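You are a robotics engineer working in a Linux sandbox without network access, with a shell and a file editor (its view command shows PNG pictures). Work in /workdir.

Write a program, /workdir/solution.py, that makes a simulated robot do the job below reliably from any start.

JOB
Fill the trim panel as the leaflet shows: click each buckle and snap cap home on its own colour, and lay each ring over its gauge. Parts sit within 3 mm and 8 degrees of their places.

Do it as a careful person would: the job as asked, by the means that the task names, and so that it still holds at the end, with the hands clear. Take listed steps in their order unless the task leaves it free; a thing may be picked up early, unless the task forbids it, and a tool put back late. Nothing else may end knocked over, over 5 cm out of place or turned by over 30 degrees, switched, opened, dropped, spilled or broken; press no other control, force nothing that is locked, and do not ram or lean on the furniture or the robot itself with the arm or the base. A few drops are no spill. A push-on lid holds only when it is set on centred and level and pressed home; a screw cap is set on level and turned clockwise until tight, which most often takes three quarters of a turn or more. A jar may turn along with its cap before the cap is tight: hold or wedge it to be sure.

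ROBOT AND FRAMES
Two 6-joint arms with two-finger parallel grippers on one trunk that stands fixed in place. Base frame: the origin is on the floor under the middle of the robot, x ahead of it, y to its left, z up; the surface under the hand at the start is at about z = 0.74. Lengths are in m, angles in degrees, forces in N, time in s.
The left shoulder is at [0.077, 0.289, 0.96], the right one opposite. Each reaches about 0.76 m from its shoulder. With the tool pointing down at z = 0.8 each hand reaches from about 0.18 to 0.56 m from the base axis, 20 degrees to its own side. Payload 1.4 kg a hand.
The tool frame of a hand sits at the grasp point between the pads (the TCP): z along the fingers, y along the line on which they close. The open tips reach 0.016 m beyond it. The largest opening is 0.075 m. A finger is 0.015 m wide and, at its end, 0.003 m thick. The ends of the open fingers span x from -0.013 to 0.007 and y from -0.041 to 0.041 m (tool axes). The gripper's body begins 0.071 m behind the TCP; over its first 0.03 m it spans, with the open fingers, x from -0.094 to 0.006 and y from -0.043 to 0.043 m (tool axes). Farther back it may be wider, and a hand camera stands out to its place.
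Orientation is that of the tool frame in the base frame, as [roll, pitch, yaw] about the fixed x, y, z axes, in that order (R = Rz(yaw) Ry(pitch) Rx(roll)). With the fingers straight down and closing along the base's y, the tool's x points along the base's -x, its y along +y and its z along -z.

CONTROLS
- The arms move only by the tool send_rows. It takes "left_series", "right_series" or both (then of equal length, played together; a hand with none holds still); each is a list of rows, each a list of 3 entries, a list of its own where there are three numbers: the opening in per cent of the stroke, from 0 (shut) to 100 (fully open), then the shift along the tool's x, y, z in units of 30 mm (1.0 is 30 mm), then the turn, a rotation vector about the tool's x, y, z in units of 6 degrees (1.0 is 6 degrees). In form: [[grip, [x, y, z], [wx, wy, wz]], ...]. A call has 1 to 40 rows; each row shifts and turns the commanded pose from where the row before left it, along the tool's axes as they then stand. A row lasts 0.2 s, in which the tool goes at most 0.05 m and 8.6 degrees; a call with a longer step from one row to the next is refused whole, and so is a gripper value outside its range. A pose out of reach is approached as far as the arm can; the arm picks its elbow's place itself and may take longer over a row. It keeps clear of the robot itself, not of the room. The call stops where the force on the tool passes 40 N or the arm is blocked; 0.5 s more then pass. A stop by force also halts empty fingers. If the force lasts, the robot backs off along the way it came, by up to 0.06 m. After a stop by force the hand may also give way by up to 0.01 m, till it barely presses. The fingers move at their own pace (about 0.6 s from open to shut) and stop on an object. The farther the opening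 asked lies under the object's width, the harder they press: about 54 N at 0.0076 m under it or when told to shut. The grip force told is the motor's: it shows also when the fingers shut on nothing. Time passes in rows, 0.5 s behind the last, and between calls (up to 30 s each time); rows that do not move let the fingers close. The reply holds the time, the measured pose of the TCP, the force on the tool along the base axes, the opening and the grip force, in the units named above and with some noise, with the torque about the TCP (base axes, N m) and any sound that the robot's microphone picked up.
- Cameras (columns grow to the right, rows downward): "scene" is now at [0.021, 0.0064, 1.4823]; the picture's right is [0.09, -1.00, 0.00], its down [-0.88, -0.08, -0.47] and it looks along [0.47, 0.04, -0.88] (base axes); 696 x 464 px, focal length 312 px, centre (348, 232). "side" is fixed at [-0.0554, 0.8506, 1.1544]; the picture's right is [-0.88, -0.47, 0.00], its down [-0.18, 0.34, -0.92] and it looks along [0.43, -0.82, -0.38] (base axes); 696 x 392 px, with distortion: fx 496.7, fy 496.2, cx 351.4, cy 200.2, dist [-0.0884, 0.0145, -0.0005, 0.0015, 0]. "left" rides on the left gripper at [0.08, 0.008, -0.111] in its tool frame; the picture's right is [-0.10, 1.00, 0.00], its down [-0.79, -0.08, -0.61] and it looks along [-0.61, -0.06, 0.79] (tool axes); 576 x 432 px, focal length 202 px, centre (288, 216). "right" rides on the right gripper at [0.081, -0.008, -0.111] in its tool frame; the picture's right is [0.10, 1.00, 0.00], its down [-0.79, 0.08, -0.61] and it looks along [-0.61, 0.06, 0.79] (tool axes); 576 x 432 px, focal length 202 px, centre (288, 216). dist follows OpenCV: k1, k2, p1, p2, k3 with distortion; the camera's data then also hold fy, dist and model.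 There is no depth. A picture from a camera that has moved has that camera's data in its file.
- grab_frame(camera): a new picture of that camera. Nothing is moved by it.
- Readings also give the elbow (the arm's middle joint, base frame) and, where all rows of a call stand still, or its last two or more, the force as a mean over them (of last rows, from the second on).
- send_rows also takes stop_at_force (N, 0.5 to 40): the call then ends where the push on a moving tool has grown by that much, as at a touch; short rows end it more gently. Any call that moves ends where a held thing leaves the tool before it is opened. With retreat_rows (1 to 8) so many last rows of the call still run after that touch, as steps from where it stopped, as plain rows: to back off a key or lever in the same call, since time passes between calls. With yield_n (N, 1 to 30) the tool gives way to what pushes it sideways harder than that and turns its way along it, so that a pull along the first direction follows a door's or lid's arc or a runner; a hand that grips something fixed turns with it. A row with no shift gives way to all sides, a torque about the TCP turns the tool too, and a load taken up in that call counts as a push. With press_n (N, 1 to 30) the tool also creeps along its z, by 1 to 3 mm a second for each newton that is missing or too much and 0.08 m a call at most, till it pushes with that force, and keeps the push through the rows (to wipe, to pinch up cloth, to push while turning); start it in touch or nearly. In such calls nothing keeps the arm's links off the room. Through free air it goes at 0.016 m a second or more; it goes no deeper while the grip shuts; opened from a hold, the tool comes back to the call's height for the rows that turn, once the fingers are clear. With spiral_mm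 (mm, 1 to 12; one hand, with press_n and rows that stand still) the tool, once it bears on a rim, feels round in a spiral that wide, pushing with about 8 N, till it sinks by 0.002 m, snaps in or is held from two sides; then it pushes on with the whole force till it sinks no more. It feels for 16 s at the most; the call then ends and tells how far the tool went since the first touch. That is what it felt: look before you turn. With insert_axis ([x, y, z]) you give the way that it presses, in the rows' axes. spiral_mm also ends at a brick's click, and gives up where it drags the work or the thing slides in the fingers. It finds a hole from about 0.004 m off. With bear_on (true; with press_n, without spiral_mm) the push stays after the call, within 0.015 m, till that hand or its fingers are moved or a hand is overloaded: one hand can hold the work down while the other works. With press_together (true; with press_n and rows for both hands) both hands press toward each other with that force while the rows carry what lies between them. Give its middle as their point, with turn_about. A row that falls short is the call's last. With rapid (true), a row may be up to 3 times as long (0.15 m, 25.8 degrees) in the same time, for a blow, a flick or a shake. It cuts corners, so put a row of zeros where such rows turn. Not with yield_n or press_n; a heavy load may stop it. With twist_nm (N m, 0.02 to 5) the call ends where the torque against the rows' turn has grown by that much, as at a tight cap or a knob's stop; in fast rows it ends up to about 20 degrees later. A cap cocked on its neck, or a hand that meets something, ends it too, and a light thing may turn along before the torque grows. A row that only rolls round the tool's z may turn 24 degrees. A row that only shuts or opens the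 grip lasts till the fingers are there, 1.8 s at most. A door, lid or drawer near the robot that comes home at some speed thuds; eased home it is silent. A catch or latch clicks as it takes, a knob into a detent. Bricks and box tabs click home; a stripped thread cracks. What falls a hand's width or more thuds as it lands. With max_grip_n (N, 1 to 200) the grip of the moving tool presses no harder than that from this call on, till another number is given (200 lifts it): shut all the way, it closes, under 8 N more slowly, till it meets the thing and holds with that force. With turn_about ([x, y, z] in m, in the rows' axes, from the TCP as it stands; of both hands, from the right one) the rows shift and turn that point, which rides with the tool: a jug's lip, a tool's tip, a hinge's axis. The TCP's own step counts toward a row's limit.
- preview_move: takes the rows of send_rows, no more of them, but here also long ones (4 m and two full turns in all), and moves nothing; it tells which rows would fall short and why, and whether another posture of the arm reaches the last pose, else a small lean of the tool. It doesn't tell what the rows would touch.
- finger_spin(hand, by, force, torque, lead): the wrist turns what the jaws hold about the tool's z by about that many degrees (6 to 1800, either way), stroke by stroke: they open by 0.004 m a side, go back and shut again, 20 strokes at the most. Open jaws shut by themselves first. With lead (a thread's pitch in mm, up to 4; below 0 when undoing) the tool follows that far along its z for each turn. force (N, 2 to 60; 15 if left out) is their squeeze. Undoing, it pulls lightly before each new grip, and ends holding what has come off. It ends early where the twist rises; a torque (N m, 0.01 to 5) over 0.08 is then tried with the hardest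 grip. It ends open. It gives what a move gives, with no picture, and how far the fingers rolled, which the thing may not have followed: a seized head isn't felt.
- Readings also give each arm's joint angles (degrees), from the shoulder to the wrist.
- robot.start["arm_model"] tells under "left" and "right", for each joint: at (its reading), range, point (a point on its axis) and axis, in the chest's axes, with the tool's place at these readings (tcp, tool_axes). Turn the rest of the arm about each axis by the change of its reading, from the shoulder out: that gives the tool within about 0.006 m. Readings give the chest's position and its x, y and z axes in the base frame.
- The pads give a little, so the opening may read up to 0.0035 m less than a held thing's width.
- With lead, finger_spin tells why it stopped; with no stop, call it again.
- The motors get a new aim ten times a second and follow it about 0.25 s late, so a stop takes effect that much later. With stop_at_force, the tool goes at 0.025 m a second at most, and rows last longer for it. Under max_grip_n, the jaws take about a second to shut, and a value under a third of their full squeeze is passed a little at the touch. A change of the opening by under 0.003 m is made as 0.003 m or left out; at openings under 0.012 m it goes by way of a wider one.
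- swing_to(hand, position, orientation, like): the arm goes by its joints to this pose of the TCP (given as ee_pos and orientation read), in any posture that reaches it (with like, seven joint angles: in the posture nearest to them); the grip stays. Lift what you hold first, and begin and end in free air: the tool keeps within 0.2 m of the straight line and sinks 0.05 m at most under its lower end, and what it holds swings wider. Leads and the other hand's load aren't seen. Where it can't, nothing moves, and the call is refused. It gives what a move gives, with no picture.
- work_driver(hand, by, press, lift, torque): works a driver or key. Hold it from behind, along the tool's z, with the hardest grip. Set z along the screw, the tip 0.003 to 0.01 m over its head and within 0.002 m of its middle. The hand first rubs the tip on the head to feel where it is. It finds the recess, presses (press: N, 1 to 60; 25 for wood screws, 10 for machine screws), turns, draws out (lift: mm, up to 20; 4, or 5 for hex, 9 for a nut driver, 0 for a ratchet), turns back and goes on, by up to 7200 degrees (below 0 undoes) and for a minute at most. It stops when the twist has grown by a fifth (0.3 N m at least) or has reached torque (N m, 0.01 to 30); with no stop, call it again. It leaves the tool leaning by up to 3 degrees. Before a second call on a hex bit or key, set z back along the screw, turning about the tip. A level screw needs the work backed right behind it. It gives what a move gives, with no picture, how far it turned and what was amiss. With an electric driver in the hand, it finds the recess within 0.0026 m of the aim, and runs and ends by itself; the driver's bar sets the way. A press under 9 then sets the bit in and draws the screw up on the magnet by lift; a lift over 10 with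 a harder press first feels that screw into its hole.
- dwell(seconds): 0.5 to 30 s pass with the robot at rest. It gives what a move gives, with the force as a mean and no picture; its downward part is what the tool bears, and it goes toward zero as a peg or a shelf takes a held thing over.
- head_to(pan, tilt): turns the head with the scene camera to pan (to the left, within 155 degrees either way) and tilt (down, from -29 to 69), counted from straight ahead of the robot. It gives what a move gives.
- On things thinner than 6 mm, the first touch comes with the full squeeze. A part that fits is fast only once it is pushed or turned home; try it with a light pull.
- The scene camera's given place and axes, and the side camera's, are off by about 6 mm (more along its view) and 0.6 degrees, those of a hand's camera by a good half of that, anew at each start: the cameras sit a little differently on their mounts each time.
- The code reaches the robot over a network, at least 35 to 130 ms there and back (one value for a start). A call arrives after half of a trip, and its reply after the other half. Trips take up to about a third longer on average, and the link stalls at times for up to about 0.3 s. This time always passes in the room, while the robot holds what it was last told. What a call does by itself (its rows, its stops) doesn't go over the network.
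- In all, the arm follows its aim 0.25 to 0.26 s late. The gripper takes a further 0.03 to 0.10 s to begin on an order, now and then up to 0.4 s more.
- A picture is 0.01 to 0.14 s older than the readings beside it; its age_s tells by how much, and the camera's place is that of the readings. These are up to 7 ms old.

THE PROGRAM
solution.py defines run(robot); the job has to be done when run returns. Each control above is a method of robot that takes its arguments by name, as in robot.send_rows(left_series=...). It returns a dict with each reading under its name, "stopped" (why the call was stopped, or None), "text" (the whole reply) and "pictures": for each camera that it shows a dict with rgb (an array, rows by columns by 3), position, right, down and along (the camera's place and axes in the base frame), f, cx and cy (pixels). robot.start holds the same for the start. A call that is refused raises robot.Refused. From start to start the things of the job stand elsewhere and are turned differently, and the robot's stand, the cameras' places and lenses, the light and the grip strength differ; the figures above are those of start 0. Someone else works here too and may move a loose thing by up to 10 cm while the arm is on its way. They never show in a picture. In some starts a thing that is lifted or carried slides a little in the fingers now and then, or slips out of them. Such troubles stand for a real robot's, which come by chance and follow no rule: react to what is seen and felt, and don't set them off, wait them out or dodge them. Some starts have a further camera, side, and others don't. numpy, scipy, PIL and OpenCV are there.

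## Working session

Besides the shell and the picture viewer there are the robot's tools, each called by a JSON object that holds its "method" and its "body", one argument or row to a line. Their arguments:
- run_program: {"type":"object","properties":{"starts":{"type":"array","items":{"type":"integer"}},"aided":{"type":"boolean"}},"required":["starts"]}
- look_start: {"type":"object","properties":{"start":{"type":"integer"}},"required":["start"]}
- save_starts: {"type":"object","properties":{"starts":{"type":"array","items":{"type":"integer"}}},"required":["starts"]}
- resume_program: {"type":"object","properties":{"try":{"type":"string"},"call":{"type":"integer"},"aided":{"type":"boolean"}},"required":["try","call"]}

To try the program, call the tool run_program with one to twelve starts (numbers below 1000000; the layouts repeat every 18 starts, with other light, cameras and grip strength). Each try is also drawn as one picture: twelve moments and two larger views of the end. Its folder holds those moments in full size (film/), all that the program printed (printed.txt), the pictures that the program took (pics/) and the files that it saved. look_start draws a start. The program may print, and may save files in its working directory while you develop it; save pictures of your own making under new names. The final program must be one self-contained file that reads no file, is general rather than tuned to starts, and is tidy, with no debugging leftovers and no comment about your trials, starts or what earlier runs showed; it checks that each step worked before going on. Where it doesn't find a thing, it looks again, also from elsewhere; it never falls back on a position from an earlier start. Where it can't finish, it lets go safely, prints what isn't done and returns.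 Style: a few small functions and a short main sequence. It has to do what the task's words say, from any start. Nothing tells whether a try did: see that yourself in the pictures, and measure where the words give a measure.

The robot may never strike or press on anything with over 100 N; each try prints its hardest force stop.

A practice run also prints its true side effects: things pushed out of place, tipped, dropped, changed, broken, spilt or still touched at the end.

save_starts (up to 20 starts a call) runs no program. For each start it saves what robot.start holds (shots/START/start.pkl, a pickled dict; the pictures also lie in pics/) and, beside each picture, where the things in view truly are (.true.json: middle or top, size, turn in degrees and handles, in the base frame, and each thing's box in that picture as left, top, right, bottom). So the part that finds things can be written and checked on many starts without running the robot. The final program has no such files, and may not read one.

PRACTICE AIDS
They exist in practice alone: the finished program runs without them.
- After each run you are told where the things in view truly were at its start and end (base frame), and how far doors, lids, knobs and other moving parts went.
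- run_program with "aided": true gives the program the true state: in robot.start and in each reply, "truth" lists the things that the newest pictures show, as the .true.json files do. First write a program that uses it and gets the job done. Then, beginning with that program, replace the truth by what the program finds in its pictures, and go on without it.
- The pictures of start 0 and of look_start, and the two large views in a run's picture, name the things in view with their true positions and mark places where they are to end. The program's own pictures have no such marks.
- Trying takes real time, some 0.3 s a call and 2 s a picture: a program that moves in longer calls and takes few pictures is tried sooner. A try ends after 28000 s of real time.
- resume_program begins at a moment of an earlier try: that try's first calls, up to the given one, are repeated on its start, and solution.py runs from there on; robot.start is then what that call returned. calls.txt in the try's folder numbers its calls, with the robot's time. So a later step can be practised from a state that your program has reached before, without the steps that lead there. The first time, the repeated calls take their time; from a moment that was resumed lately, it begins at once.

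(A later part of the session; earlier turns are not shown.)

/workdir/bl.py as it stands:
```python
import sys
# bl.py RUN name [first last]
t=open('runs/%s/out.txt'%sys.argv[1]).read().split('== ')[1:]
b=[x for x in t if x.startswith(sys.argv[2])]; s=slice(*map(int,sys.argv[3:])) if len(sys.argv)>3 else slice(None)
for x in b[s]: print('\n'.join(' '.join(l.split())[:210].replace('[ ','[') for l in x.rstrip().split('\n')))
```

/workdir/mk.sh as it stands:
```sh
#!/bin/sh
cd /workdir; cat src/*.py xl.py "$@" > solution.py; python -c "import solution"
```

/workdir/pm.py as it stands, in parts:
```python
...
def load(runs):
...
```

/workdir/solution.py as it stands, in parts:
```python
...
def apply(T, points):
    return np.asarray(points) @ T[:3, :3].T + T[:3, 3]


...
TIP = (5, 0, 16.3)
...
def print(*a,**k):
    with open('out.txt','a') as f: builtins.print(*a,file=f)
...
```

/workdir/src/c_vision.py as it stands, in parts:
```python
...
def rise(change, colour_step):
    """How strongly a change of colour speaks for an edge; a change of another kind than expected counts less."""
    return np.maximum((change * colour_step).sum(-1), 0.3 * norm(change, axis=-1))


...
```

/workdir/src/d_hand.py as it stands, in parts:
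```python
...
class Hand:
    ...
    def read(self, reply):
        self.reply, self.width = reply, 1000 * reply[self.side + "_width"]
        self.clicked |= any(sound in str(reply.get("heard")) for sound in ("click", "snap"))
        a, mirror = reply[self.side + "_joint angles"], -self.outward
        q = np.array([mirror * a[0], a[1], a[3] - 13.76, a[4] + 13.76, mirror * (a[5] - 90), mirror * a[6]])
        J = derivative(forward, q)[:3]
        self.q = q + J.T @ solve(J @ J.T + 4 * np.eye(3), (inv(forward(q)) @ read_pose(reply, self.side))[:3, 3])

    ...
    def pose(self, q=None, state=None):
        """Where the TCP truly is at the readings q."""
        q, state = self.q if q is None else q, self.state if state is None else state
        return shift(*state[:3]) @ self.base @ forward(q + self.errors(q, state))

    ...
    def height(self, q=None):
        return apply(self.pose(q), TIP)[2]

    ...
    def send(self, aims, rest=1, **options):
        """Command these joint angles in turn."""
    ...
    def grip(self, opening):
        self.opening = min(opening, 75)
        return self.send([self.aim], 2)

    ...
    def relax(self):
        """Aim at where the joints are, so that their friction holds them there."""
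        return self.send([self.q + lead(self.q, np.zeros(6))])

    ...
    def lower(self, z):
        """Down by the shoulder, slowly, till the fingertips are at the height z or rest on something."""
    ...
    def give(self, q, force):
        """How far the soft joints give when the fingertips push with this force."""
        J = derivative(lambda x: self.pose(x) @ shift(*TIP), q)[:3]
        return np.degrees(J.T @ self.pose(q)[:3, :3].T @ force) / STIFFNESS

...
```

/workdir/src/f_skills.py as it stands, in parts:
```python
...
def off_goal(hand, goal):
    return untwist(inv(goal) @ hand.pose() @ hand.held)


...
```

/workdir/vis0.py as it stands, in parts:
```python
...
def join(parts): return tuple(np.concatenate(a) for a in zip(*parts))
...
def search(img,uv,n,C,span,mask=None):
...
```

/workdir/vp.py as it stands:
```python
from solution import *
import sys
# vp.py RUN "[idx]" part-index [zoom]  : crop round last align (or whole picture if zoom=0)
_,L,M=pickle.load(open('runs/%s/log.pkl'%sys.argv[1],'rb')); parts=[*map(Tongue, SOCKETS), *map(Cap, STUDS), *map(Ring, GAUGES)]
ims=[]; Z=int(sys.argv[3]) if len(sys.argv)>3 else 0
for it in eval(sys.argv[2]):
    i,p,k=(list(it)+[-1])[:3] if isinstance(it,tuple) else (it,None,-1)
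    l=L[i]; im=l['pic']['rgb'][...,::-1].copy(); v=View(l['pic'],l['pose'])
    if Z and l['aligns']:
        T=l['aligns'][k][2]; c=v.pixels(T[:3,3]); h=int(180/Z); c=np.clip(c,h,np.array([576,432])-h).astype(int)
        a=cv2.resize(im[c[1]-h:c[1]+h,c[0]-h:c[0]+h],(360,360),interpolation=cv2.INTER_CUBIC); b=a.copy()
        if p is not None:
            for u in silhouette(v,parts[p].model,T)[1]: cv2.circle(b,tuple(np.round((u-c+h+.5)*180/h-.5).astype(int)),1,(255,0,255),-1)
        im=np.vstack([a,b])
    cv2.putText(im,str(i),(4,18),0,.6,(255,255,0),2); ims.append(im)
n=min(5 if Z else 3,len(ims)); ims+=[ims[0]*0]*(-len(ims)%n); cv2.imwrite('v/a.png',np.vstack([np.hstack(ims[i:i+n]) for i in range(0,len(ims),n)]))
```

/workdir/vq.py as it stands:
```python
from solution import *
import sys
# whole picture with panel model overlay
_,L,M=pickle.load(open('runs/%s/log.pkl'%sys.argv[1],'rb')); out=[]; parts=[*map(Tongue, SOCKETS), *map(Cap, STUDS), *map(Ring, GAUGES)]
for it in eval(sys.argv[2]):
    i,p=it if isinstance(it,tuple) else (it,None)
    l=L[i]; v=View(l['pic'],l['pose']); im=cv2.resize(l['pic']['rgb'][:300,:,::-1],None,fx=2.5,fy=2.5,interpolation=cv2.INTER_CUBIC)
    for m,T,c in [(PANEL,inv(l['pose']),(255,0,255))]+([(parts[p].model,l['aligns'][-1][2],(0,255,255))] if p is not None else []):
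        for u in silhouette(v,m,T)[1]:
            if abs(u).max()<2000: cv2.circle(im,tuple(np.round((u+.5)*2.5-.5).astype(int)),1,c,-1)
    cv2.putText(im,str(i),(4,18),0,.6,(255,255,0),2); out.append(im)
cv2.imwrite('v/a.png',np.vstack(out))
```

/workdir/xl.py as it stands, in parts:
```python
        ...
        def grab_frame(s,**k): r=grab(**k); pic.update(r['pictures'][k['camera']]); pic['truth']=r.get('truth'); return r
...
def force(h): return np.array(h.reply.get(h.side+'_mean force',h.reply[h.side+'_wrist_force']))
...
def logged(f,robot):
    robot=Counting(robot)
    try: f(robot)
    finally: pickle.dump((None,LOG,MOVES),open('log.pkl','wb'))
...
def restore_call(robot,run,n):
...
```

```bash
cd /workdir; for f in runs/039_start*/out.txt; do grep -B3 -A2 "pick False" $f | grep -E "locate|pick False" | sed -E 's/ +/ /g; s/\[ /[/' | awk -v s=${f:14:4} '/pick False/{p=$0; getline; split(prev,a,"]"); split($0,b,"]"); print s,a[1],"|",p,"|",b[1]; prev=$0; next} {prev=$0}' | head -4 | sed 's/locate True//g'; done
```

```text
101/   [131.4 384.2 -8. -10.1 |  pick False w 50.9/35.6 26:10/79 27:19/43 28:19/36 |   [133.4 384.1 -8. -11.3
90/o   [-151.4 -37.5 -8. 0.  |  pick False w 35.0/19.5 80:90/96 81:91/100 82:93/100 |   [-155.3 -34.4 -8. -0. 
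90/o   [-155.3 -34.4 -8. -0.  |  pick False w 35.0/19.5 84:89/96 85:91/100 86:93/100 |   [-153.6 -34.3 -8. 0. 
91/o   [138.2 79.2 -8. -0.  |  pick False w 35.0/19.5 89:48/96 90:66/50 |   [138.5 79.1 -8. -0. 
92/o   [-161.6 260.6 -8. -58.9 |  pick False w 35.1/35.6 53:90/84 54:41/84 55:46/85 |   [-147.5 265.6 -8. -57.1
92/o   [-161.3 -241.4 -8. -74.7 |  pick False w 35.1/35.6 67:87/100 68:72/100 |   [-152. -234.6 -8. -76.2
93/o   [-119. 289.8 -8. -1.7 |  pick False w 50.8/35.6 16:98/0 |   [-73.3 329.5 -8. -10.2
95/o   [-148.7 283.7 -8. -4.3 |  pick False w 50.9/35.6 15:91/96 16:87/0 |   [-178.3 236.6 -8. -3.7
96/o   [-164.2 272.3 -8. -0.7 |  pick False w 50.9/35.6 15:94/100 16:74/0 |   [-114. 281.8 -8. 0.2
97/o   [-177. 81.2 -8. -0.  |  pick False w 35.4/19.5 95:97/0 |   [-138.5 142. -8. 0. 
99/o   [23.7 345.3 -8. 28.6 |  pick False w 51.0/35.6 9:31/16 |   [63.6 343. -8. 27.5
99/o   [117.4 283.2 -8. -3.6 |  pick False w 50.7/35.6 34:35/66 35:44/42 36:41/40 |   [117.4 282.9 -8. -3.4
99/o   [117.4 282.9 -8. -3.4 |  pick False w 50.7/35.6 38:39/71 39:40/32 |   [117.3 283. -8. -3.1
99/o   [117.3 283. -8. -3.1 |  pick False w 50.7/35.6 41:36/65 42:43/40 |   [117.4 282.5 -8. -4.9
```

```bash
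cd /workdir; cat > pf.py <<'E'
from solution import *
import sys
_,L,M=pickle.load(open('runs/%s/log.pkl'%sys.argv[1],'rb'))
f=lambda v:' '.join('%5.1f'%x for x in v)
for r in sys.argv[2:]:
  a,b=map(int,r.split('-')); print('--')
  for m in M:
    if a<=m['call']<=b:
        R=m['reply']; s=m['side']; print(m['call'],s[0],'n%d'%m['n'],'lag',f(m['aim']-m['q']),'| tip',f(apply(m['pose'],TIP)),'| F',f(R.get(s+'_mean force',R[s+'_wrist_force'])),'w%.1f g%.0f'%(1000*R[s+'_width'],R[s+'_gripper_force']),str(R['stopped'] or '')[11:20],str(R.get('heard') or '')[:30])
E
python - <<'E'
from solution import *
_,L,M=pickle.load(open('runs/039_start101/log.pkl','rb'))
print([(i,L[i]['call']) for i in (75,77,92)])
_,L,M=pickle.load(open('runs/039_start90/log.pkl','rb'))
print([(i,L[i]['call']) for i in (82,86)])
_,L,M=pickle.load(open('runs/039_start92/log.pkl','rb'))
print([(i,L[i]['call']) for i in (55,68)])
E
```

```text
[(75, 500), (77, 514), (92, 606)]
[(82, 488), (86, 513)]
[(55, 356), (68, 441)]
```

```bash
cd /workdir; python pf.py 039_start101 501-509 607-614; python pf.py 039_start92 91-99 357-364 442-448; python pf.py 039_start90 489-496
```

```text
--
501 l n3 lag  -0.1   1.7  -0.2   0.1  -0.0   0.0 | tip  15.4 166.8   7.4 | F  -5.8   2.7   4.0 w18.7 g53  
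502 l n1 lag  -0.1   1.5  -0.2   0.8  -0.0   0.0 | tip  16.3 166.5   4.7 | F  -3.6   1.5   2.4 w18.7 g53  
503 l n1 lag   0.0   3.7   2.1   3.7   0.4  -0.1 | tip  16.0 166.4   4.1 | F  -2.1   1.2   9.8 w18.7 g53  
504 l n1 lag   0.0   5.4   3.1   5.7   0.4   0.0 | tip  15.2 166.4   2.8 | F   0.6  -0.3  15.5 w18.7 g53  
505 l n1 lag   0.1   7.5   4.0   7.3   0.6  -0.1 | tip  12.0 167.4   0.6 | F  -0.4  -0.1  21.7 w18.7 g53  
506 l n1 lag   0.0   9.0   5.4   9.2   0.7  -0.0 | tip   8.8 168.6  -4.4 | F   1.2  -0.1  26.7 w18.7 g53  
507 l n1 lag  -0.0   0.5   0.3   1.0  -0.1   0.1 | tip  16.0 166.1   1.8 | F  -3.9   0.8   2.7 w18.7 g53  
508 l n4 lag   0.0  -1.8  -0.5   0.2  -0.0   0.1 | tip  29.1 160.3  37.0 | F   2.0  -0.8  -3.2 w18.7 g53  
509 l n2 lag   0.0  -1.8  -0.6   0.8  -0.6   0.0 | tip  38.8 155.7  68.2 | F   1.3   0.0  -2.9 w18.7 g53  
--
607 l n3 lag   0.0   1.5  -0.2   0.3   0.1   0.0 | tip  14.3 166.0   6.1 | F  -5.6   2.0   2.4 w18.7 g53  
608 l n1 lag  -0.0   1.9  -0.1   0.2   0.1   0.0 | tip  14.1 166.3   5.7 | F  -8.6   3.4   2.7 w18.7 g53  
609 l n1 lag   0.0   2.0  -0.1   0.2   0.1   0.0 | tip  14.0 166.3   5.6 | F  -7.2   1.9   4.5 w18.7 g53  
610 l n1 lag   0.0   3.9   1.7   1.1   0.1  -0.1 | tip  13.5 166.5   5.0 | F  -0.3   0.2   9.5 w18.7 g53  
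611 l n1 lag  -0.1   5.3   2.8   1.6   0.2  -0.0 | tip  13.7 167.1   4.6 | F   0.6   0.1  14.9 w18.7 g53  snap
612 l n1 lag  -0.1  -0.0  -0.0   0.1  -0.1   0.1 | tip  14.7 166.7   5.1 | F   0.2  -1.8   1.3 w18.7 g53  
613 l n1 lag   0.0  -0.1  -0.2  -0.0  -0.0   0.0 | tip  14.8 166.6   5.1 | F  -3.2   1.7  -1.1 w18.5 g53  
614 l n1 lag   0.0   0.0  -0.4   0.1   0.1   0.0 | tip  15.2 166.2   5.1 | F   2.0  -0.9  -0.3 w34.6 g0  
--
91 l n1 lag   0.1   1.4  -0.3   0.1   0.1   0.1 | tip -133.5  99.4   3.5 | F  -3.2   2.6   2.1 w35.1 g52  
92 l n10 lag   0.7   1.6  -1.1   0.3  -0.9   0.8 | tip -106.3 101.4   2.7 | F  -7.6   3.6   3.0 w35.1 g52  
93 l n1 lag   2.8  -1.7  -3.2 -16.4 -10.2  -0.1 | tip -103.5 100.8   3.3 | F -12.4  -0.7  -1.1 w35.1 g52 row 6 (le 
94 l n1 lag   3.9  -2.2  -4.6 -21.5 -13.0  -0.4 | tip -102.7 100.7   3.4 | F -19.6  -0.8  -1.3 w35.1 g52 row 7 (le 
95 l n1 lag   4.4  -2.5  -5.3 -24.5 -14.9  -0.1 | tip -102.2 100.8   3.5 | F -23.0  -0.3  -2.0 w35.1 g52 row 8 (le 
96 l n1 lag   5.2  -3.0  -6.3 -29.4 -17.8   0.1 | tip -100.9 101.0   3.5 | F -25.8  -1.9  -2.0 w34.8 g52 row 9 (le 
97 l n1 lag   6.2  -3.5  -7.5 -34.6 -20.9  -0.0 | tip -101.7 100.9   3.7 | F -25.9  -4.4  -3.9 w35.1 g52 row 9 (le 
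98 l n1 lag   0.1  -0.1  -0.4  -0.2  -0.2   0.0 | tip -102.7 100.6   3.1 | F  -5.3   1.1  -1.2 w34.8 g52  
99 l n12 lag  -1.9  -1.2   1.5   3.3   3.0  -0.9 | tip -107.0  98.1   3.1 | F  12.1  -3.6  -1.5 w35.1 g52  
--
357 l n10 lag  -0.0   1.4  -0.3   0.0   0.0  -0.0 | tip -163.1 270.4   4.1 | F  -1.8   0.8   2.6 w51.0 g0  
358 l n1 lag  -0.0   1.5  -0.1  -0.7  -0.6   0.2 | tip -165.9 269.1   3.9 | F  -2.5   1.1   4.0 w0.0 g36  
359 l n1 lag   0.1   0.0  -0.3  -0.0  -0.1  -0.0 | tip -165.8 268.5   4.2 | F   0.6   1.1   0.0 w0.0 g36  
360 l n1 lag  -0.0   0.0  -0.3  -0.0  -0.1   0.0 | tip -165.6 268.4   4.4 | F   1.0  -0.1  -1.5 w35.1 g0  
361 l n7 lag  -0.1  -0.4  -0.3  -0.1  -0.1   0.1 | tip -138.7 259.1  38.8 | F   2.4  -0.9  -3.5 w35.1 g0  
362 l n5 lag  -0.1  -0.4  -0.2  -0.1  -0.1  -0.1 | tip -123.3 253.6  64.3 | F   2.7  -1.5  -2.6 w35.1 g0  
363 l n16 lag   0.2   0.8  -0.8   0.4  -0.9  -1.0 | tip -283.5 537.1 155.7 | F  -1.9  -5.1  -2.3 w35.1 g0  
--
442 r n10 lag  -0.1   1.7  -0.3   0.1   0.0   0.1 | tip -157.2 -224.0   3.9 | F  -3.9   0.5   8.1 w51.0 g0  
443 r n1 lag  -0.0   1.3  -0.2  -1.9   0.2   0.3 | tip -165.7 -223.0   3.1 | F  -4.5   0.2   7.6 w0.0 g40  
444 r n1 lag  -0.0   0.0  -0.2  -0.2   0.1  -0.0 | tip -165.7 -222.6   3.6 | F   0.2  -0.4   0.4 w0.0 g40  
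445 r n1 lag  -0.0   0.0  -0.2  -0.2   0.1  -0.0 | tip -165.6 -222.5   3.7 | F   0.6  -0.1  -0.3 w35.1 g0  
446 r n8 lag   0.0  -1.0  -0.1  -0.2  -0.0  -0.0 | tip -137.5 -224.5  36.1 | F   1.4  -0.4  -4.2 w35.1 g0  
447 r n6 lag  -0.0  -1.0  -0.2  -0.1  -0.1   0.0 | tip -119.6 -225.6  62.2 | F   1.8   0.8  -2.5 w35.1 g0  
448 r n12 lag  -0.5   0.8  -1.2   0.8  -1.0  -1.3 | tip -278.8 -435.1 153.9 | F  -0.4   6.2  -2.4 w35.1 g0  
--
489 r n5 lag   0.0   1.8  -0.3  -0.0  -0.1   0.0 | tip -152.2 -38.0   1.7 | F  -2.1  -2.5   3.7 w34.8 g0  
490 r n2 lag   0.1   2.2  -0.3   0.0  -0.1   0.0 | tip -151.9 -38.3   1.5 | F  -2.1  -3.1   5.0 w34.8 g0  
491 r n1 lag   0.1   2.1  -0.2   0.1  -0.1   0.0 | tip -151.3 -38.0   1.5 | F  -2.8  -3.0   5.0 w0.0 g42  
492 r n1 lag   0.1   0.0  -0.2  -0.1   0.0  -0.0 | tip -151.1 -37.7   2.2 | F  -2.9  -2.4   1.4 w0.0 g42  
493 r n1 lag   0.1   0.0  -0.1  -0.2   0.0  -0.0 | tip -150.6 -37.1   2.5 | F  -2.3  -2.5   0.2 w35.0 g0  
494 r n5 lag   0.0  -1.5  -0.3   0.1  -0.0   0.0 | tip -140.4 -23.8  36.6 | F   1.8   3.6  -2.9 w35.0 g0  
495 r n3 lag   0.0  -1.4  -0.3   0.0   0.1   0.0 | tip -133.7 -15.1  64.0 | F   2.3   2.9  -1.9 w35.0 g0  
496 r n22 lag   0.1  -1.3   1.4   0.1   0.4   0.8 | tip -287.9 -548.1 156.4 | F   2.9  -5.1   1.1 w35.0 g0  
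```

```bash
cd /workdir; cat > ps.py <<'E'
import sys,glob,re
kind=sys.argv[2]
for d in sorted(glob.glob('runs/%s_start*'%sys.argv[1]),key=lambda d:int(d.split('start')[1])):
    out=[]
    for b in open(d+'/out.txt').read().split('== ')[1:]:
        if kind in b.split('\n')[0] and ' final' in b and 'lined' in b:
            m=re.search(r'plan (\w)\w+ cost \S+ tilt (\S+)',b); out.append('%s%s%s:%s'%(b[:3],m[1].upper(),m[2],''.join((str(int(n)-1) if r=='True' else 'x') for r,n in re.findall(r'press (\w+) (\d+)',b))))
    print(d.split('start')[1],' '.join(out))
E
python ps.py 039 cap; python ps.py 039 buckle; python vq.py 039_start90 "[(81,10),(82,10)]"; python bl.py 039_start90 "blue cap" | cut -c1-150
```

```text
90 yelL6:2 greL12:2 redR26:1 blaL14:2 bluR10:2 whiR6:2
91 yelL26:1 greL32:2 redR26:2 blaR34:2 bluR18:2 whiR16:2
92 yelL6:2 greL10:2 redR12:2 blaR12:2 bluR4:2 whiR6:2
93 yelL6:2 greL12:2 redR36:2 blaR20:1 bluR14:2 whiR8:1
94 yelL6:2 greL8:2 redL18:2 blaL20:2 bluL26:1 whiR32:2
95 yelL32:2 greL28:2 redR30:2 blaR24:2 bluR22:2 whiR16:2
96 yelL36:2 greL36:2 redR36:1 blaR34:2 bluR30:1 whiR34:2
97 yelL10:2 greL12:2 redL18:1 blaL24:2 bluR22:2 whiR34:2
98 yelL34:1 greL36:2 redR40:1 blaR36:1 bluR34:2 whiR32:1
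99 yelL36:2 greL38:2 redR36:1 blaR34:2 bluR32:2
100 yelL8:1 greL12:2 redR28:1 blaL26:1 bluR14:2 whiR12:2
101 yelL28:xxxx yelL16:2 greL22:2 redR18:1 blaR12:xxxx blaR12:2 bluR8:xx2 whiR4:1
90 bluL4:3 redL0:2 whiL4:2 greL4:2 blaL2:2 yelL12:2
91 bluL4:2 redL12:3 whiL40:3 greL40:3 blaR20:4 yelR38:5
92 bluL4:2 redL8:xxxx redL2:2 whiL4:2 greL6:2 blaL16:2 yelR2:3
93 bluL4:2 redL4:2 whiL14:2 greL10:2 blaL14:2 yelL36:2
94 bluL6:3 redL6:3 whiL30:4 greL10:2 blaL8:2 yelL24:2
95 bluL6:2 redL6:2 whiL22:2 greL28:3 blaR4:2 yelR4:3
96 bluL10:3 redL18:3 whiL38:2 greL40:2 blaR38:5 yelR40:5
97 bluL6:3 redL6:2 whiL14:2 greL10:2 blaL14:2 yelL28:2
98 bluL10:2 redL16:2 whiL26:2 greL36:1 blaR16:2 yelR34:xx3
99 bluL36:3 redL24:2 whiL34:5 blaR8:2 yelR6:3
100 bluL6:3 redL4:2 whiL6:2 greL34:2 blaL14:2 yelL36:2
101 bluL6:2 redL4:2 whiL34:3 greL36:2 blaL34:1 yelR4:xxxx yelR6:3
blue cap call 472
locate True [-151.4 -37.5 -8. 0. ] 79:97/92,89 85/28/15 80
plan right cost 0 tilt 10 final
pick False w 35.0/19.5 80:90/96 81:91/100 82:93/100
blue cap call 498
locate True [-155.3 -34.4 -8. -0. ] 83:95/89,89 83/28/16 80
plan right cost 0 tilt 10 final
pick False w 35.0/19.5 84:89/96 85:91/100 86:93/100
blue cap call 523
locate True [-153.6 -34.3 -8. 0. ] 87:96/96,96 84/28/18 81
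plan right cost 0 tilt 10 final
pick True w 18.4/19.5 [0.4 0. 0.6 0. -0.1 0. ] 88:88/96 89:93/100
lined True w 18.4 slip [0.7 0.1 0.3 0. -0.1 0. ] q2 53 aim [-0.3 0.1 -0. 0.2 0.2 -0.1] 90:98/92 91:96/92 92:97/85 93:95/100 94:93/92 95:96/100 T[466, 
lower [0.6 0.4 0.1 0.2 0.3 -0.1] tip 6.3
press True 3 [0.5 1.3 -1. 0.3 0.3 -0. ] tip 5.1
```

View /workdir/v/a.png

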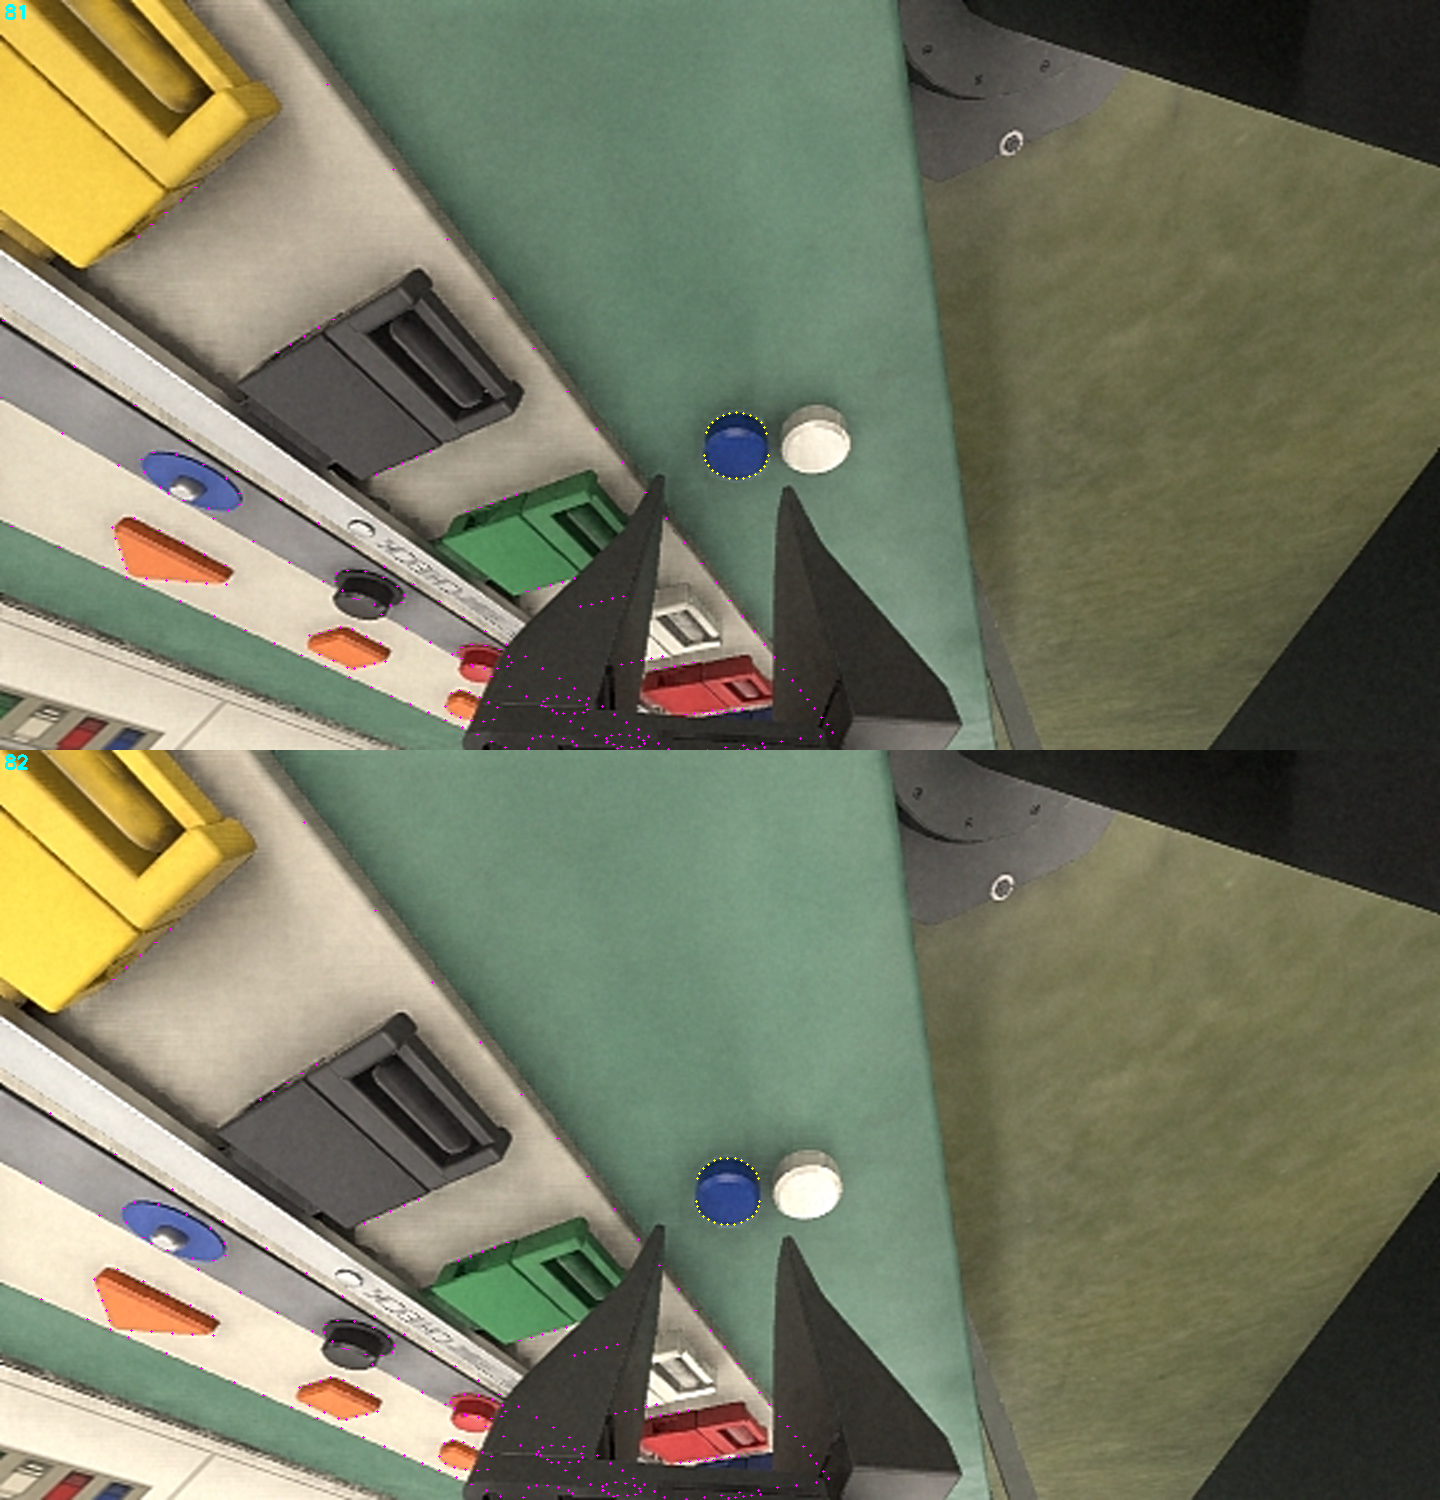

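```bash
cd /workdir; cat > x16.py <<'E'

def tr(robot,name,near):
    t=robot.grab_frame(camera='left')['truth']; ts=[x for x in t if name in x['name']]; x=min(ts,key=lambda x:norm(1000*np.array(x['centre'])[:2]-near)); return {k:x[k] for k in x if k in('centre','yaw','tilt')}
def job(robot):
    cell=restore_call(robot,'039_start101',500); hand=cell.hands[0]; part=cell.parts[6]; goal=part.goal; near=(513,115)
    def show(l): builtins.print(l,off_goal(hand,goal),'tip',apply(hand.pose(),TIP),force(hand),tr(robot,'cap',near),hand.reply.get('heard'))
    show('start'); hand.lower(goal[2,3]+part.tip-2); show('lowered')
    for f in (11,16,22,28):
        hand.send([hand.q + hand.give(hand.q, f * np.array((0,0,-1)))], 3); show(f)
        if hand.clicked: break
    hand.relax(); show('relaxed')
    builtins.print([x for x in robot.grab_frame(camera='left')['truth'] if 'stud' in x['name'] or 'cap' in x['name']][:2])
def run(robot): logged(job,robot)
E
./mk.sh x16.py
```

```text
(no output)
```

{"method": "resume_program", "body": {
  "try": "039_start101",
  "call": 500,
  "aided": true
}}

```text
start 101: the program ran to its end; ended at 796 s after 9 calls; force stops 0; side effects: tb snap yellow is still touched; picture: runs/040_start101/film.png
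truly, at the start (base frame, m): round ring middle [0.45, -0.449, 0.757], turned -105.0 degrees; d-shaped ring middle [0.393, -0.343, 0.757], turned -105.0 degrees; square ring middle [0.553, -0.385, 0.757], turned -105.0 degrees; triangle ring middle [0.374, -0.429, 0.757], turned -105.0 degrees; oval ring middle [0.473, -0.364, 0.757], turned -105.0 degrees; buckle tongue middle [0.438, 0.309, 0.746], turned -96.0 degrees; buckle tongue middle [0.373, 0.25, 0.746], turned -88.0 degrees; buckle tongue middle [0.612, 0.231, 0.746], turned -78.0 degrees; buckle tongue middle [0.63, 0.331, 0.746], turned -103.0 degrees; buckle tongue middle [0.337, 0.31, 0.746], turned -94.0 degrees; buckle tongue middle [0.526, 0.249, 0.746], turned -87.0 degrees; snap cap middle [0.34, -0.184, 0.745], turned -161.0 degrees; snap cap middle [0.361, 0.187, 0.745], turned -2.0 degrees; snap cap middle [0.326, -0.237, 0.745], turned 95.0 degrees; snap cap middle [0.329, 0.023, 0.745], turned 90.0 degrees; snap cap middle [0.299, 0.083, 0.745], turned -28.0 degrees
truly, at the end (base frame, m): round ring middle [0.45, -0.449, 0.757], turned -105.0 degrees; d-shaped ring middle [0.393, -0.343, 0.757], turned -105.0 degrees; square ring middle [0.553, -0.385, 0.757], turned -105.0 degrees; triangle ring middle [0.374, -0.429, 0.757], turned -105.0 degrees; oval ring middle [0.473, -0.364, 0.757], turned -105.0 degrees; buckle tongue middle [0.412, 0.115, 0.754], turned -90.0 degrees; buckle tongue middle [0.412, 0.049, 0.754], turned -90.0 degrees; buckle tongue middle [0.412, -0.017, 0.754], turned -90.0 degrees; buckle tongue middle [0.412, -0.083, 0.754], turned -90.0 degrees; buckle tongue middle [0.412, -0.149, 0.754], turned -90.0 degrees; buckle tongue middle [0.412, -0.215, 0.754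], turned -90.0 degrees; snap cap middle [0.513, 0.115, 0.757], turned -116.0 degrees; snap cap middle [0.361, 0.187, 0.745], turned -2.0 degrees; snap cap middle [0.326, -0.237, 0.745], turned 95.0 degrees; snap cap middle [0.329, 0.023, 0.745], turned 90.0 degrees; snap cap middle [0.299, 0.083, 0.745], turned -28.0 degrees
start [  2.2  -0.8   9.8  -0.2  -0.8 -15.1] tip [ 18.4 165.2  15.1] [-2.5  1.3  0.2] {'centre': [0.513, 0.115, 0.767], 'yaw': -116.0, 'tilt': 0} None
lowered [  0.8   0.2   0.   -0.   -0.2 -15.1] tip [ 17.1 166.1   5.3] [-3.9  2.4  2.1] {'centre': [0.513, 0.115, 0.758], 'yaw': -116.0, 'tilt': 0} None
11 [  0.6   0.7  -0.7   0.1  -0.2 -15. ] tip [ 16.9 166.6   4.6] [-2.6  0.7  9.9] {'centre': [0.513, 0.115, 0.757], 'yaw': -116.0, 'tilt': 0} None
relaxed [  1.3  -0.1  -0.2  -0.   -0.4 -15.1] tip [ 17.5 165.8   5.1] [-2.7  1.5  0.8] {'centre': [0.513, 0.115, 0.757], 'yaw': -116.0, 'tilt': 0} None
[{'name': 'snap cap', 'centre': [0.513, 0.115, 0.757], 'size': [0.02, 0.02, 0.01], 'yaw': -116.0, 'tilt': 0, 'foot_top_z': [0.752, 0.762]}, {'name': 'snap cap', 'centre': [0.361, 0.187, 0.745], 'size': [0.02, 0.02, 0.01], 'yaw': -2.0, 'tilt': 0, 'foot_top_z': [0.74, 0.75]}]
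```

```bash
cd /workdir; sed -i "s/goal=part.goal; near=(513,115)/goal=part.goal; near=(513,115); hand.clicked=False/" x16.py; ./mk.sh x16.py
```

```text
(no output)
```

{"method": "resume_program", "body": {
  "try": "039_start101",
  "call": 500,
  "aided": true
}}

```text
start 101: the program ran to its end; ended at 800 s after 15 calls; force stops 0; side effects: tb snap yellow is still touched; picture: runs/041_start101/film.png
truly, at the start (base frame, m): round ring middle [0.45, -0.449, 0.757], turned -105.0 degrees; d-shaped ring middle [0.393, -0.343, 0.757], turned -105.0 degrees; square ring middle [0.553, -0.385, 0.757], turned -105.0 degrees; triangle ring middle [0.374, -0.429, 0.757], turned -105.0 degrees; oval ring middle [0.473, -0.364, 0.757], turned -105.0 degrees; buckle tongue middle [0.438, 0.309, 0.746], turned -96.0 degrees; buckle tongue middle [0.373, 0.25, 0.746], turned -88.0 degrees; buckle tongue middle [0.612, 0.231, 0.746], turned -78.0 degrees; buckle tongue middle [0.63, 0.331, 0.746], turned -103.0 degrees; buckle tongue middle [0.337, 0.31, 0.746], turned -94.0 degrees; buckle tongue middle [0.526, 0.249, 0.746], turned -87.0 degrees; snap cap middle [0.34, -0.184, 0.745], turned -161.0 degrees; snap cap middle [0.361, 0.187, 0.745], turned -2.0 degrees; snap cap middle [0.326, -0.237, 0.745], turned 95.0 degrees; snap cap middle [0.329, 0.023, 0.745], turned 90.0 degrees; snap cap middle [0.299, 0.083, 0.745], turned -28.0 degrees
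truly, at the end (base frame, m): round ring middle [0.45, -0.449, 0.757], turned -105.0 degrees; d-shaped ring middle [0.393, -0.343, 0.757], turned -105.0 degrees; square ring middle [0.553, -0.385, 0.757], turned -105.0 degrees; triangle ring middle [0.374, -0.429, 0.757], turned -105.0 degrees; oval ring middle [0.473, -0.364, 0.757], turned -105.0 degrees; buckle tongue middle [0.412, 0.115, 0.754], turned -90.0 degrees; buckle tongue middle [0.412, 0.049, 0.754], turned -90.0 degrees; buckle tongue middle [0.412, -0.017, 0.754], turned -90.0 degrees; buckle tongue middle [0.412, -0.083, 0.754], turned -90.0 degrees; buckle tongue middle [0.412, -0.149, 0.754], turned -90.0 degrees; buckle tongue middle [0.412, -0.215, 0.754], turned -90.0 degrees; snap cap middle [0.513, 0.115, 0.756], turned -116.0 degrees; snap cap middle [0.361, 0.187, 0.745], turned -2.0 degrees; snap cap middle [0.326, -0.237, 0.745], turned 95.0 degrees; snap cap middle [0.329, 0.023, 0.745], turned 90.0 degrees; snap cap middle [0.299, 0.083, 0.745], turned -28.0 degrees
start [  2.2  -0.8   9.8  -0.2  -0.8 -15.1] tip [ 18.4 165.2  15.1] [-2.5  1.3  0.2] {'centre': [0.513, 0.115, 0.767], 'yaw': -116.0, 'tilt': 0} None
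lowered [  0.9   0.2   0.1  -0.   -0.2 -15.1] tip [ 17.2 166.1   5.4] [-3.4  1.8  2.8] {'centre': [0.513, 0.115, 0.757], 'yaw': -116.0, 'tilt': 0} None
11 [  0.8   0.6  -0.5   0.   -0.2 -15. ] tip [ 17.1 166.6   4.8] [-2.6  0.8  9.8] {'centre': [0.513, 0.115, 0.757], 'yaw': -116.0, 'tilt': 0} None
16 [ -0.3   0.7  -2.    0.1   0.  -15.1] tip [ 16.  166.6   3.3] [-0.8 -0.1 15.2] {'centre': [0.513, 0.115, 0.756], 'yaw': -116.0, 'tilt': 0} None
22 [ -3.8   2.   -4.3   0.3   0.6 -15.2] tip [ 12.5 167.9   1. ] [-0.9  0.1 21.4] {'centre': [0.513, 0.115, 0.756], 'yaw': -116.0, 'tilt': 0} None
28 [ -6.8   3.8  -9.8   0.5   1.4 -15.1] tip [  9.5 169.7  -4.4] [ 0.5 -0.6 26.5] {'centre': [0.513, 0.115, 0.756], 'yaw': -116.0, 'tilt': 0} None
relaxed [  0.3   1.2  -3.4   0.1  -0.1 -15.1] tip [ 16.6 167.1   1.9] [-3.3  1.4  4.4] {'centre': [0.513, 0.115, 0.756], 'yaw': -116.0, 'tilt': 0} None
[{'name': 'snap cap', 'centre': [0.513, 0.115, 0.756], 'size': [0.02, 0.02, 0.01], 'yaw': -116.0, 'tilt': 0, 'foot_top_z': [0.751, 0.761]}, {'name': 'snap cap', 'centre': [0.361, 0.187, 0.745], 'size': [0.02, 0.02, 0.01], 'yaw': -2.0, 'tilt': 0, 'foot_top_z': [0.74, 0.75]}]
```

```bash
cd /workdir; cat > x16.py <<'E'

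def tr(robot,name,near):
    t=robot.grab_frame(camera='left')['truth']; ts=[x for x in t if name in x['name']]; x=min(ts,key=lambda x:norm(1000*np.array(x['centre'])[:2]-near)); return [x[k] for k in ('centre','yaw','tilt')]
def job(robot):
    cap=robot.start['left_width']<0.025
    cell=restore_call(robot,'039_start101',500) if cap else restore_call(robot,'039_start92',92); hand=cell.hands[0]; part=cell.parts[6 if cap else 1]; goal=part.goal; near=(513,115) if cap else (362,49); hand.clicked=False
    def show(l): builtins.print(l,off_goal(hand,goal)[:5],'tip',apply(hand.pose(),TIP),force(hand),'%.1f'%hand.width,tr(robot,'cap' if cap else 'tongue',near),hand.clicked)
    def push(d,fs):
        for f in fs:
            if not hand.clicked: hand.send([hand.q + hand.give(hand.q, f * np.array(d))], 3); show(f)
        hand.relax(); show('relaxed')
    show('start')
    if cap:
        hand.lower(goal[2,3]+part.tip-2); push((0,0,-1),(11,16)); hand.grip(30); show('open'); hand.rise(hand.height()+2); show('risen'); hand.lower(8); show('low'); hand.grip(0); push((0,0,-1),(11,16,22))
    else:
        push((1,0,-.08),(17,22,25,30)); hand.grip(44); show('open'); hand.grip(0); show('shut'); push((1,0,-.08),(17,22,25,30))
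def run(robot): logged(job,robot)
E
./mk.sh x16.py
```

```text
(no output)
```

{"method": "resume_program", "body": {
  "try": "039_start101",
  "call": 500,
  "aided": true
}}

```text
start 101: the program ran to its end; ended at 804 s after 18 calls; force stops 0; side effects: tb snap yellow is still touched; picture: runs/042_start101/film.png
truly, at the start (base frame, m): round ring middle [0.45, -0.449, 0.757], turned -105.0 degrees; d-shaped ring middle [0.393, -0.343, 0.757], turned -105.0 degrees; square ring middle [0.553, -0.385, 0.757], turned -105.0 degrees; triangle ring middle [0.374, -0.429, 0.757], turned -105.0 degrees; oval ring middle [0.473, -0.364, 0.757], turned -105.0 degrees; buckle tongue middle [0.438, 0.309, 0.746], turned -96.0 degrees; buckle tongue middle [0.373, 0.25, 0.746], turned -88.0 degrees; buckle tongue middle [0.612, 0.231, 0.746], turned -78.0 degrees; buckle tongue middle [0.63, 0.331, 0.746], turned -103.0 degrees; buckle tongue middle [0.337, 0.31, 0.746], turned -94.0 degrees; buckle tongue middle [0.526, 0.249, 0.746], turned -87.0 degrees; snap cap middle [0.34, -0.184, 0.745], turned -161.0 degrees; snap cap middle [0.361, 0.187, 0.745], turned -2.0 degrees; snap cap middle [0.326, -0.237, 0.745], turned 95.0 degrees; snap cap middle [0.329, 0.023, 0.745], turned 90.0 degrees; snap cap middle [0.299, 0.083, 0.745], turned -28.0 degrees
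truly, at the end (base frame, m): round ring middle [0.45, -0.449, 0.757], turned -105.0 degrees; d-shaped ring middle [0.393, -0.343, 0.757], turned -105.0 degrees; square ring middle [0.553, -0.385, 0.757], turned -105.0 degrees; triangle ring middle [0.374, -0.429, 0.757], turned -105.0 degrees; oval ring middle [0.473, -0.364, 0.757], turned -105.0 degrees; buckle tongue middle [0.412, 0.115, 0.754], turned -90.0 degrees; buckle tongue middle [0.412, 0.049, 0.754], turned -90.0 degrees; buckle tongue middle [0.412, -0.017, 0.754], turned -90.0 degrees; buckle tongue middle [0.412, -0.083, 0.754], turned -90.0 degrees; buckle tongue middle [0.412, -0.149, 0.754], turned -90.0 degrees; buckle tongue middle [0.412, -0.215, 0.754], turned -90.0 degrees; snap cap middle [0.513, 0.115, 0.756], turned -116.0 degrees; snap cap middle [0.361, 0.187, 0.745], turned -2.0 degrees; snap cap middle [0.326, -0.237, 0.745], turned 95.0 degrees; snap cap middle [0.329, 0.023, 0.745], turned 90.0 degrees; snap cap middle [0.299, 0.083, 0.745], turned -28.0 degrees
start [ 2.2 -0.8  9.8 -0.2 -0.8] tip [ 18.4 165.2  15.1] [-2.5  1.3  0.2] 18.7 [[0.513, 0.115, 0.767], -116.0, 0] False
11 [ 0.7  0.7 -0.8  0.1 -0.2] tip [ 17.  166.6   4.5] [-2.2  0.9  9.9] 18.7 [[0.513, 0.115, 0.757], -116.0, 0] False
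16 [-0.   1.1 -2.   0.1  0. ] tip [ 16.3 167.1   3.3] [-1.7  0.8 15. ] 18.7 [[0.513, 0.115, 0.756], -116.0, 0] False
relaxed [ 1.7  0.2 -1.  -0.  -0.4] tip [ 18.  166.2   4.3] [ 0.6 -0.6  1.1] 18.7 [[0.513, 0.115, 0.756], -116.0, 0] False
open [ 1.9  0.5 -1.  -0.  -0.4] tip [ 18.2 166.4   4.3] [ 0.7 -0.2 -0.4] 29.5 [[0.513, 0.115, 0.756], -116.0, 0] True
risen [ 2.9 -0.4  1.6 -0.1 -0.7] tip [ 19.2 165.5   6.9] [-2.7  2.4  0.4] 29.5 [[0.513, 0.115, 0.756], -116.0, 0] True
low [ 2.9 -0.4  1.6 -0.1 -0.7] tip [ 19.2 165.5   6.9] [-2.7  2.4  0.4] 29.5 [[0.513, 0.115, 0.756], -116.0, 0] True
relaxed [ 2.7 -1.   1.7 -0.1 -0.7] tip [ 19. 165.   7.] [-4.2  2.8  0.8] 18.5 [[0.513, 0.115, 0.756], -116.0, 0] True
```

{"method": "resume_program", "body": {
  "try": "039_start92",
  "call": 92,
  "aided": true
}}

```text
start 92: the program ran to its end; ended at 177 s after 25 calls; force stops 0; side effects: tb buckle red is still touched; picture: runs/043_start92/film.png
truly, at the start (base frame, m): round ring middle [0.499, -0.438, 0.757], turned -75.0 degrees; d-shaped ring middle [0.397, -0.375, 0.757], turned -75.0 degrees; square ring middle [0.556, -0.331, 0.757], turned -75.0 degrees; triangle ring middle [0.423, -0.458, 0.757], turned -75.0 degrees; oval ring middle [0.476, -0.353, 0.757], turned -75.0 degrees; buckle tongue middle [0.397, 0.302, 0.746], turned -109.0 degrees; buckle tongue middle [0.291, 0.222, 0.746], turned -104.0 degrees; buckle tongue middle [0.567, 0.214, 0.746], turned -85.0 degrees; buckle tongue middle [0.478, 0.258, 0.746], turned -86.0 degrees; buckle tongue middle [0.298, 0.288, 0.746], turned -67.0 degrees; buckle tongue middle [0.385, 0.238, 0.746], turned -96.0 degrees; snap cap middle [0.27, 0.047, 0.745], turned -133.0 degrees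; snap cap middle [0.491, 0.192, 0.745], turned -66.0 degrees; snap cap middle [0.276, -0.075, 0.745], turned 84.0 degrees; snap cap middle [0.275, 0.137, 0.745], turned -128.0 degrees; snap cap middle [0.278, -0.19, 0.745], turned -6.0 degrees
truly, at the end (base frame, m): round ring middle [0.499, -0.438, 0.757], turned -75.0 degrees; d-shaped ring middle [0.397, -0.375, 0.757], turned -75.0 degrees; square ring middle [0.556, -0.331, 0.757], turned -75.0 degrees; triangle ring middle [0.423, -0.458, 0.757], turned -75.0 degrees; oval ring middle [0.476, -0.353, 0.757], turned -75.0 degrees; buckle tongue middle [0.362, 0.115, 0.754], turned -90.0 degrees; buckle tongue middle [0.361, 0.049, 0.754], turned -90.0 degrees; buckle tongue middle [0.567, 0.214, 0.746], turned -85.0 degrees; buckle tongue middle [0.478, 0.258, 0.746], turned -86.0 degrees; buckle tongue middle [0.298, 0.288, 0.746], turned -67.0 degrees; buckle tongue middle [0.385, 0.238, 0.746], turned -96.0 degrees; snap cap middle [0.27, 0.047, 0.745], turned -133.0 degrees; snap cap middle [0.491, 0.192, 0.745], turned -66.0 degrees; snap cap middle [0.276, -0.075, 0.745], turned 84.0 degrees; snap cap middle [0.275, 0.137, 0.745], turned -128.0 degrees; snap cap middle [0.278, -0.19, 0.745], turned -6.0 degrees
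start [-3.8  2.6 -0.6  0.6 -1.7] tip [-105.6  101.5    3.2] [-7.6  3.6  3. ] 35.1 [[0.358, 0.049, 0.754], -90.0, 91] False
17 [ 2.2  1.9 -0.1  0.4 -2.7] tip [-99.6 100.7   3.3] [-12.4  -0.6  -0.7] 35.1 [[0.36, 0.049, 0.754], -90.0, 91] False
22 [ 0.8  2.4 -0.4  0.3 -2.4] tip [-101.   101.4    3.1] [-21.4   0.6  -0.8] 34.8 [[0.36, 0.049, 0.754], -90.0, 91] False
25 [ 1.2  2.6 -0.2  0.3 -2.4] tip [-100.6  101.5    3.3] [-21.5  -1.5  -1.6] 34.8 [[0.361, 0.049, 0.754], -90.0, 91] False
30 [ 1.3  2.5 -0.2  0.2 -2.4] tip [-100.4  101.5    3.4] [-25.8  -2.1  -2.6] 34.8 [[0.361, 0.049, 0.754], -90.0, 91] False
relaxed [-0.6  2.5 -0.4  0.2 -2. ] tip [-102.4  101.4    3.2] [-5.1  2.4  0.1] 34.8 [[0.361, 0.049, 0.754], -90.0, 91] False
open [ 1.2  1.2 -0.6 -0.1 -2.4] tip [-100.6  100.1    2.9] [-1.6 -0.2 -0.5] 43.9 [[0.361, 0.049, 0.754], -90.0, 90] False
shut [ 1.2  1.1 -0.5 -0.1 -2.4] tip [-100.6  100.1    3. ] [-0.8 -1.  -0.2] 35.9 [[0.361, 0.049, 0.754], -90.0, 90] False
17 [ 6.4  1.8 -1.2 -0.1 -3.3] tip [-95.5 100.7   2. ] [-17.4   0.1  -0.6] 35.9 [[0.361, 0.049, 0.754], -90.0, 90] False
22 [ 4.9  2.1 -0.9 -0.1 -3. ] tip [-97.  101.    2.4] [-19.5  -2.   -0.5] 35.9 [[0.361, 0.049, 0.754], -90.0, 90] False
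25 [ 4.2  1.8 -1.  -0.1 -2.8] tip [-97.6 100.7   2.4] [-23.6  -0.3  -0.7] 35.9 [[0.361, 0.049, 0.754], -90.0, 90] False
30 [ 4.5  2.1 -1.  -0.1 -2.8] tip [-97.3 101.    2.4] [-24.1  -3.3  -1.5] 35.9 [[0.361, 0.049, 0.754], -90.0, 90] False
relaxed [ 3.   1.7 -1.4 -0.1 -2.6] tip [-98.8 100.6   2. ] [-2.  -0.6 -0.4] 35.9 [[0.361, 0.049, 0.754], -90.0, 90] False
```

```bash
cd /workdir; python - <<'E'
import glob,re,numpy as np
np.set_printoptions(precision=1,suppress=True,linewidth=200)
for kind in ('buckle','cap','ring'):
    R=[]
    for f in glob.glob('runs/039_start*/out.txt'):
        for b in open(f).read().split('== ')[1:]:
            m=re.search(r'pick True w (\S+)/(\S+) \[(.*?)\]',b)
            if m and kind in b.split('\n')[0]: R.append([*np.array(m[3].split(),float)[[0,2]],float(m[1])-float(m[2])])
    R=np.array(R); print(kind,len(R),[np.percentile(R[:,i],[2,25,50,75,98]) for i in range(3)])
R=[]
for f in glob.glob('runs/039_start*/out.txt'):
    for b in open(f).read().split('== ')[1:]:
        m=re.search(r'locate True .*? \d+:\d+/(\S+) (\S+) (\S+)\n',b)
        if m: R.append((b.split()[0]+b.split()[1][0],int(m[3].split('/')[0]),int(m[1].split(',')[0]),int(m[2].split('/')[0])))
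for n in sorted({r[0] for r in R}): print(n,sorted(r[1]+r[2] for r in R if r[0]==n)[:4],'scene',sorted(r[3] for r in R if r[0]==n)[:2],end='; ')
E
python vp.py 039_start98 "[(119,12,0),(120,12,0)]" 5
```

```text
buckle 89 [array([-0.8, -0.1,  0.4,  0.9,  1.8]), array([-0.6,  0.1,  0.8,  1.9,  3.8]), array([-0.9, -0.8, -0.8, -0.7, -0.5])]
cap 77 [array([-0.9,  0. ,  0.4,  0.8,  1.8]), array([-0.5,  0.2,  0.7,  1.5,  3. ]), array([-1.1, -1.1, -0.9, -0.8, -0.6])]
ring 79 [array([-1.9, -0.4,  0.2,  0.7,  1.6]), array([-3.8, -0.6,  0.3,  1.4,  3.2]), array([-1. , -0.6, -0.3, -0.1,  0.3])]
Dr [135, 135, 143, 146] scene [39, 49]; blackb [120, 149, 153, 158] scene [67, 68]; blackc [147, 162, 162, 172] scene [70, 71]; blueb [165, 166, 167, 168] scene [73, 75]; bluec [152, 160, 160, 161] scene [79, 80]; greenb [122, 123, 133, 133] scene [51, 53]; greenc [124, 138, 142, 147] scene [78, 79]; ovalr [131, 139, 140, 143] scene [32, 39]; redb [139, 154, 168, 168] scene [71, 71]; redc [164, 167, 167, 168] scene [79, 80]; roundr [136, 136, 136, 141] scene [41, 45]; squarer [133, 144, 145, 145] scene [51, 58]; triangler [124, 129, 132, 133] scene [39, 43]; whiteb [142, 143, 146, 147] scene [64, 65]; whitec [91, 121, 122, 122] scene [75, 76]; yellowb [151, 157, 159, 166] scene [64, 67]; yellowc [171, 171, 172, 173] scene [79, 80]; 
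```

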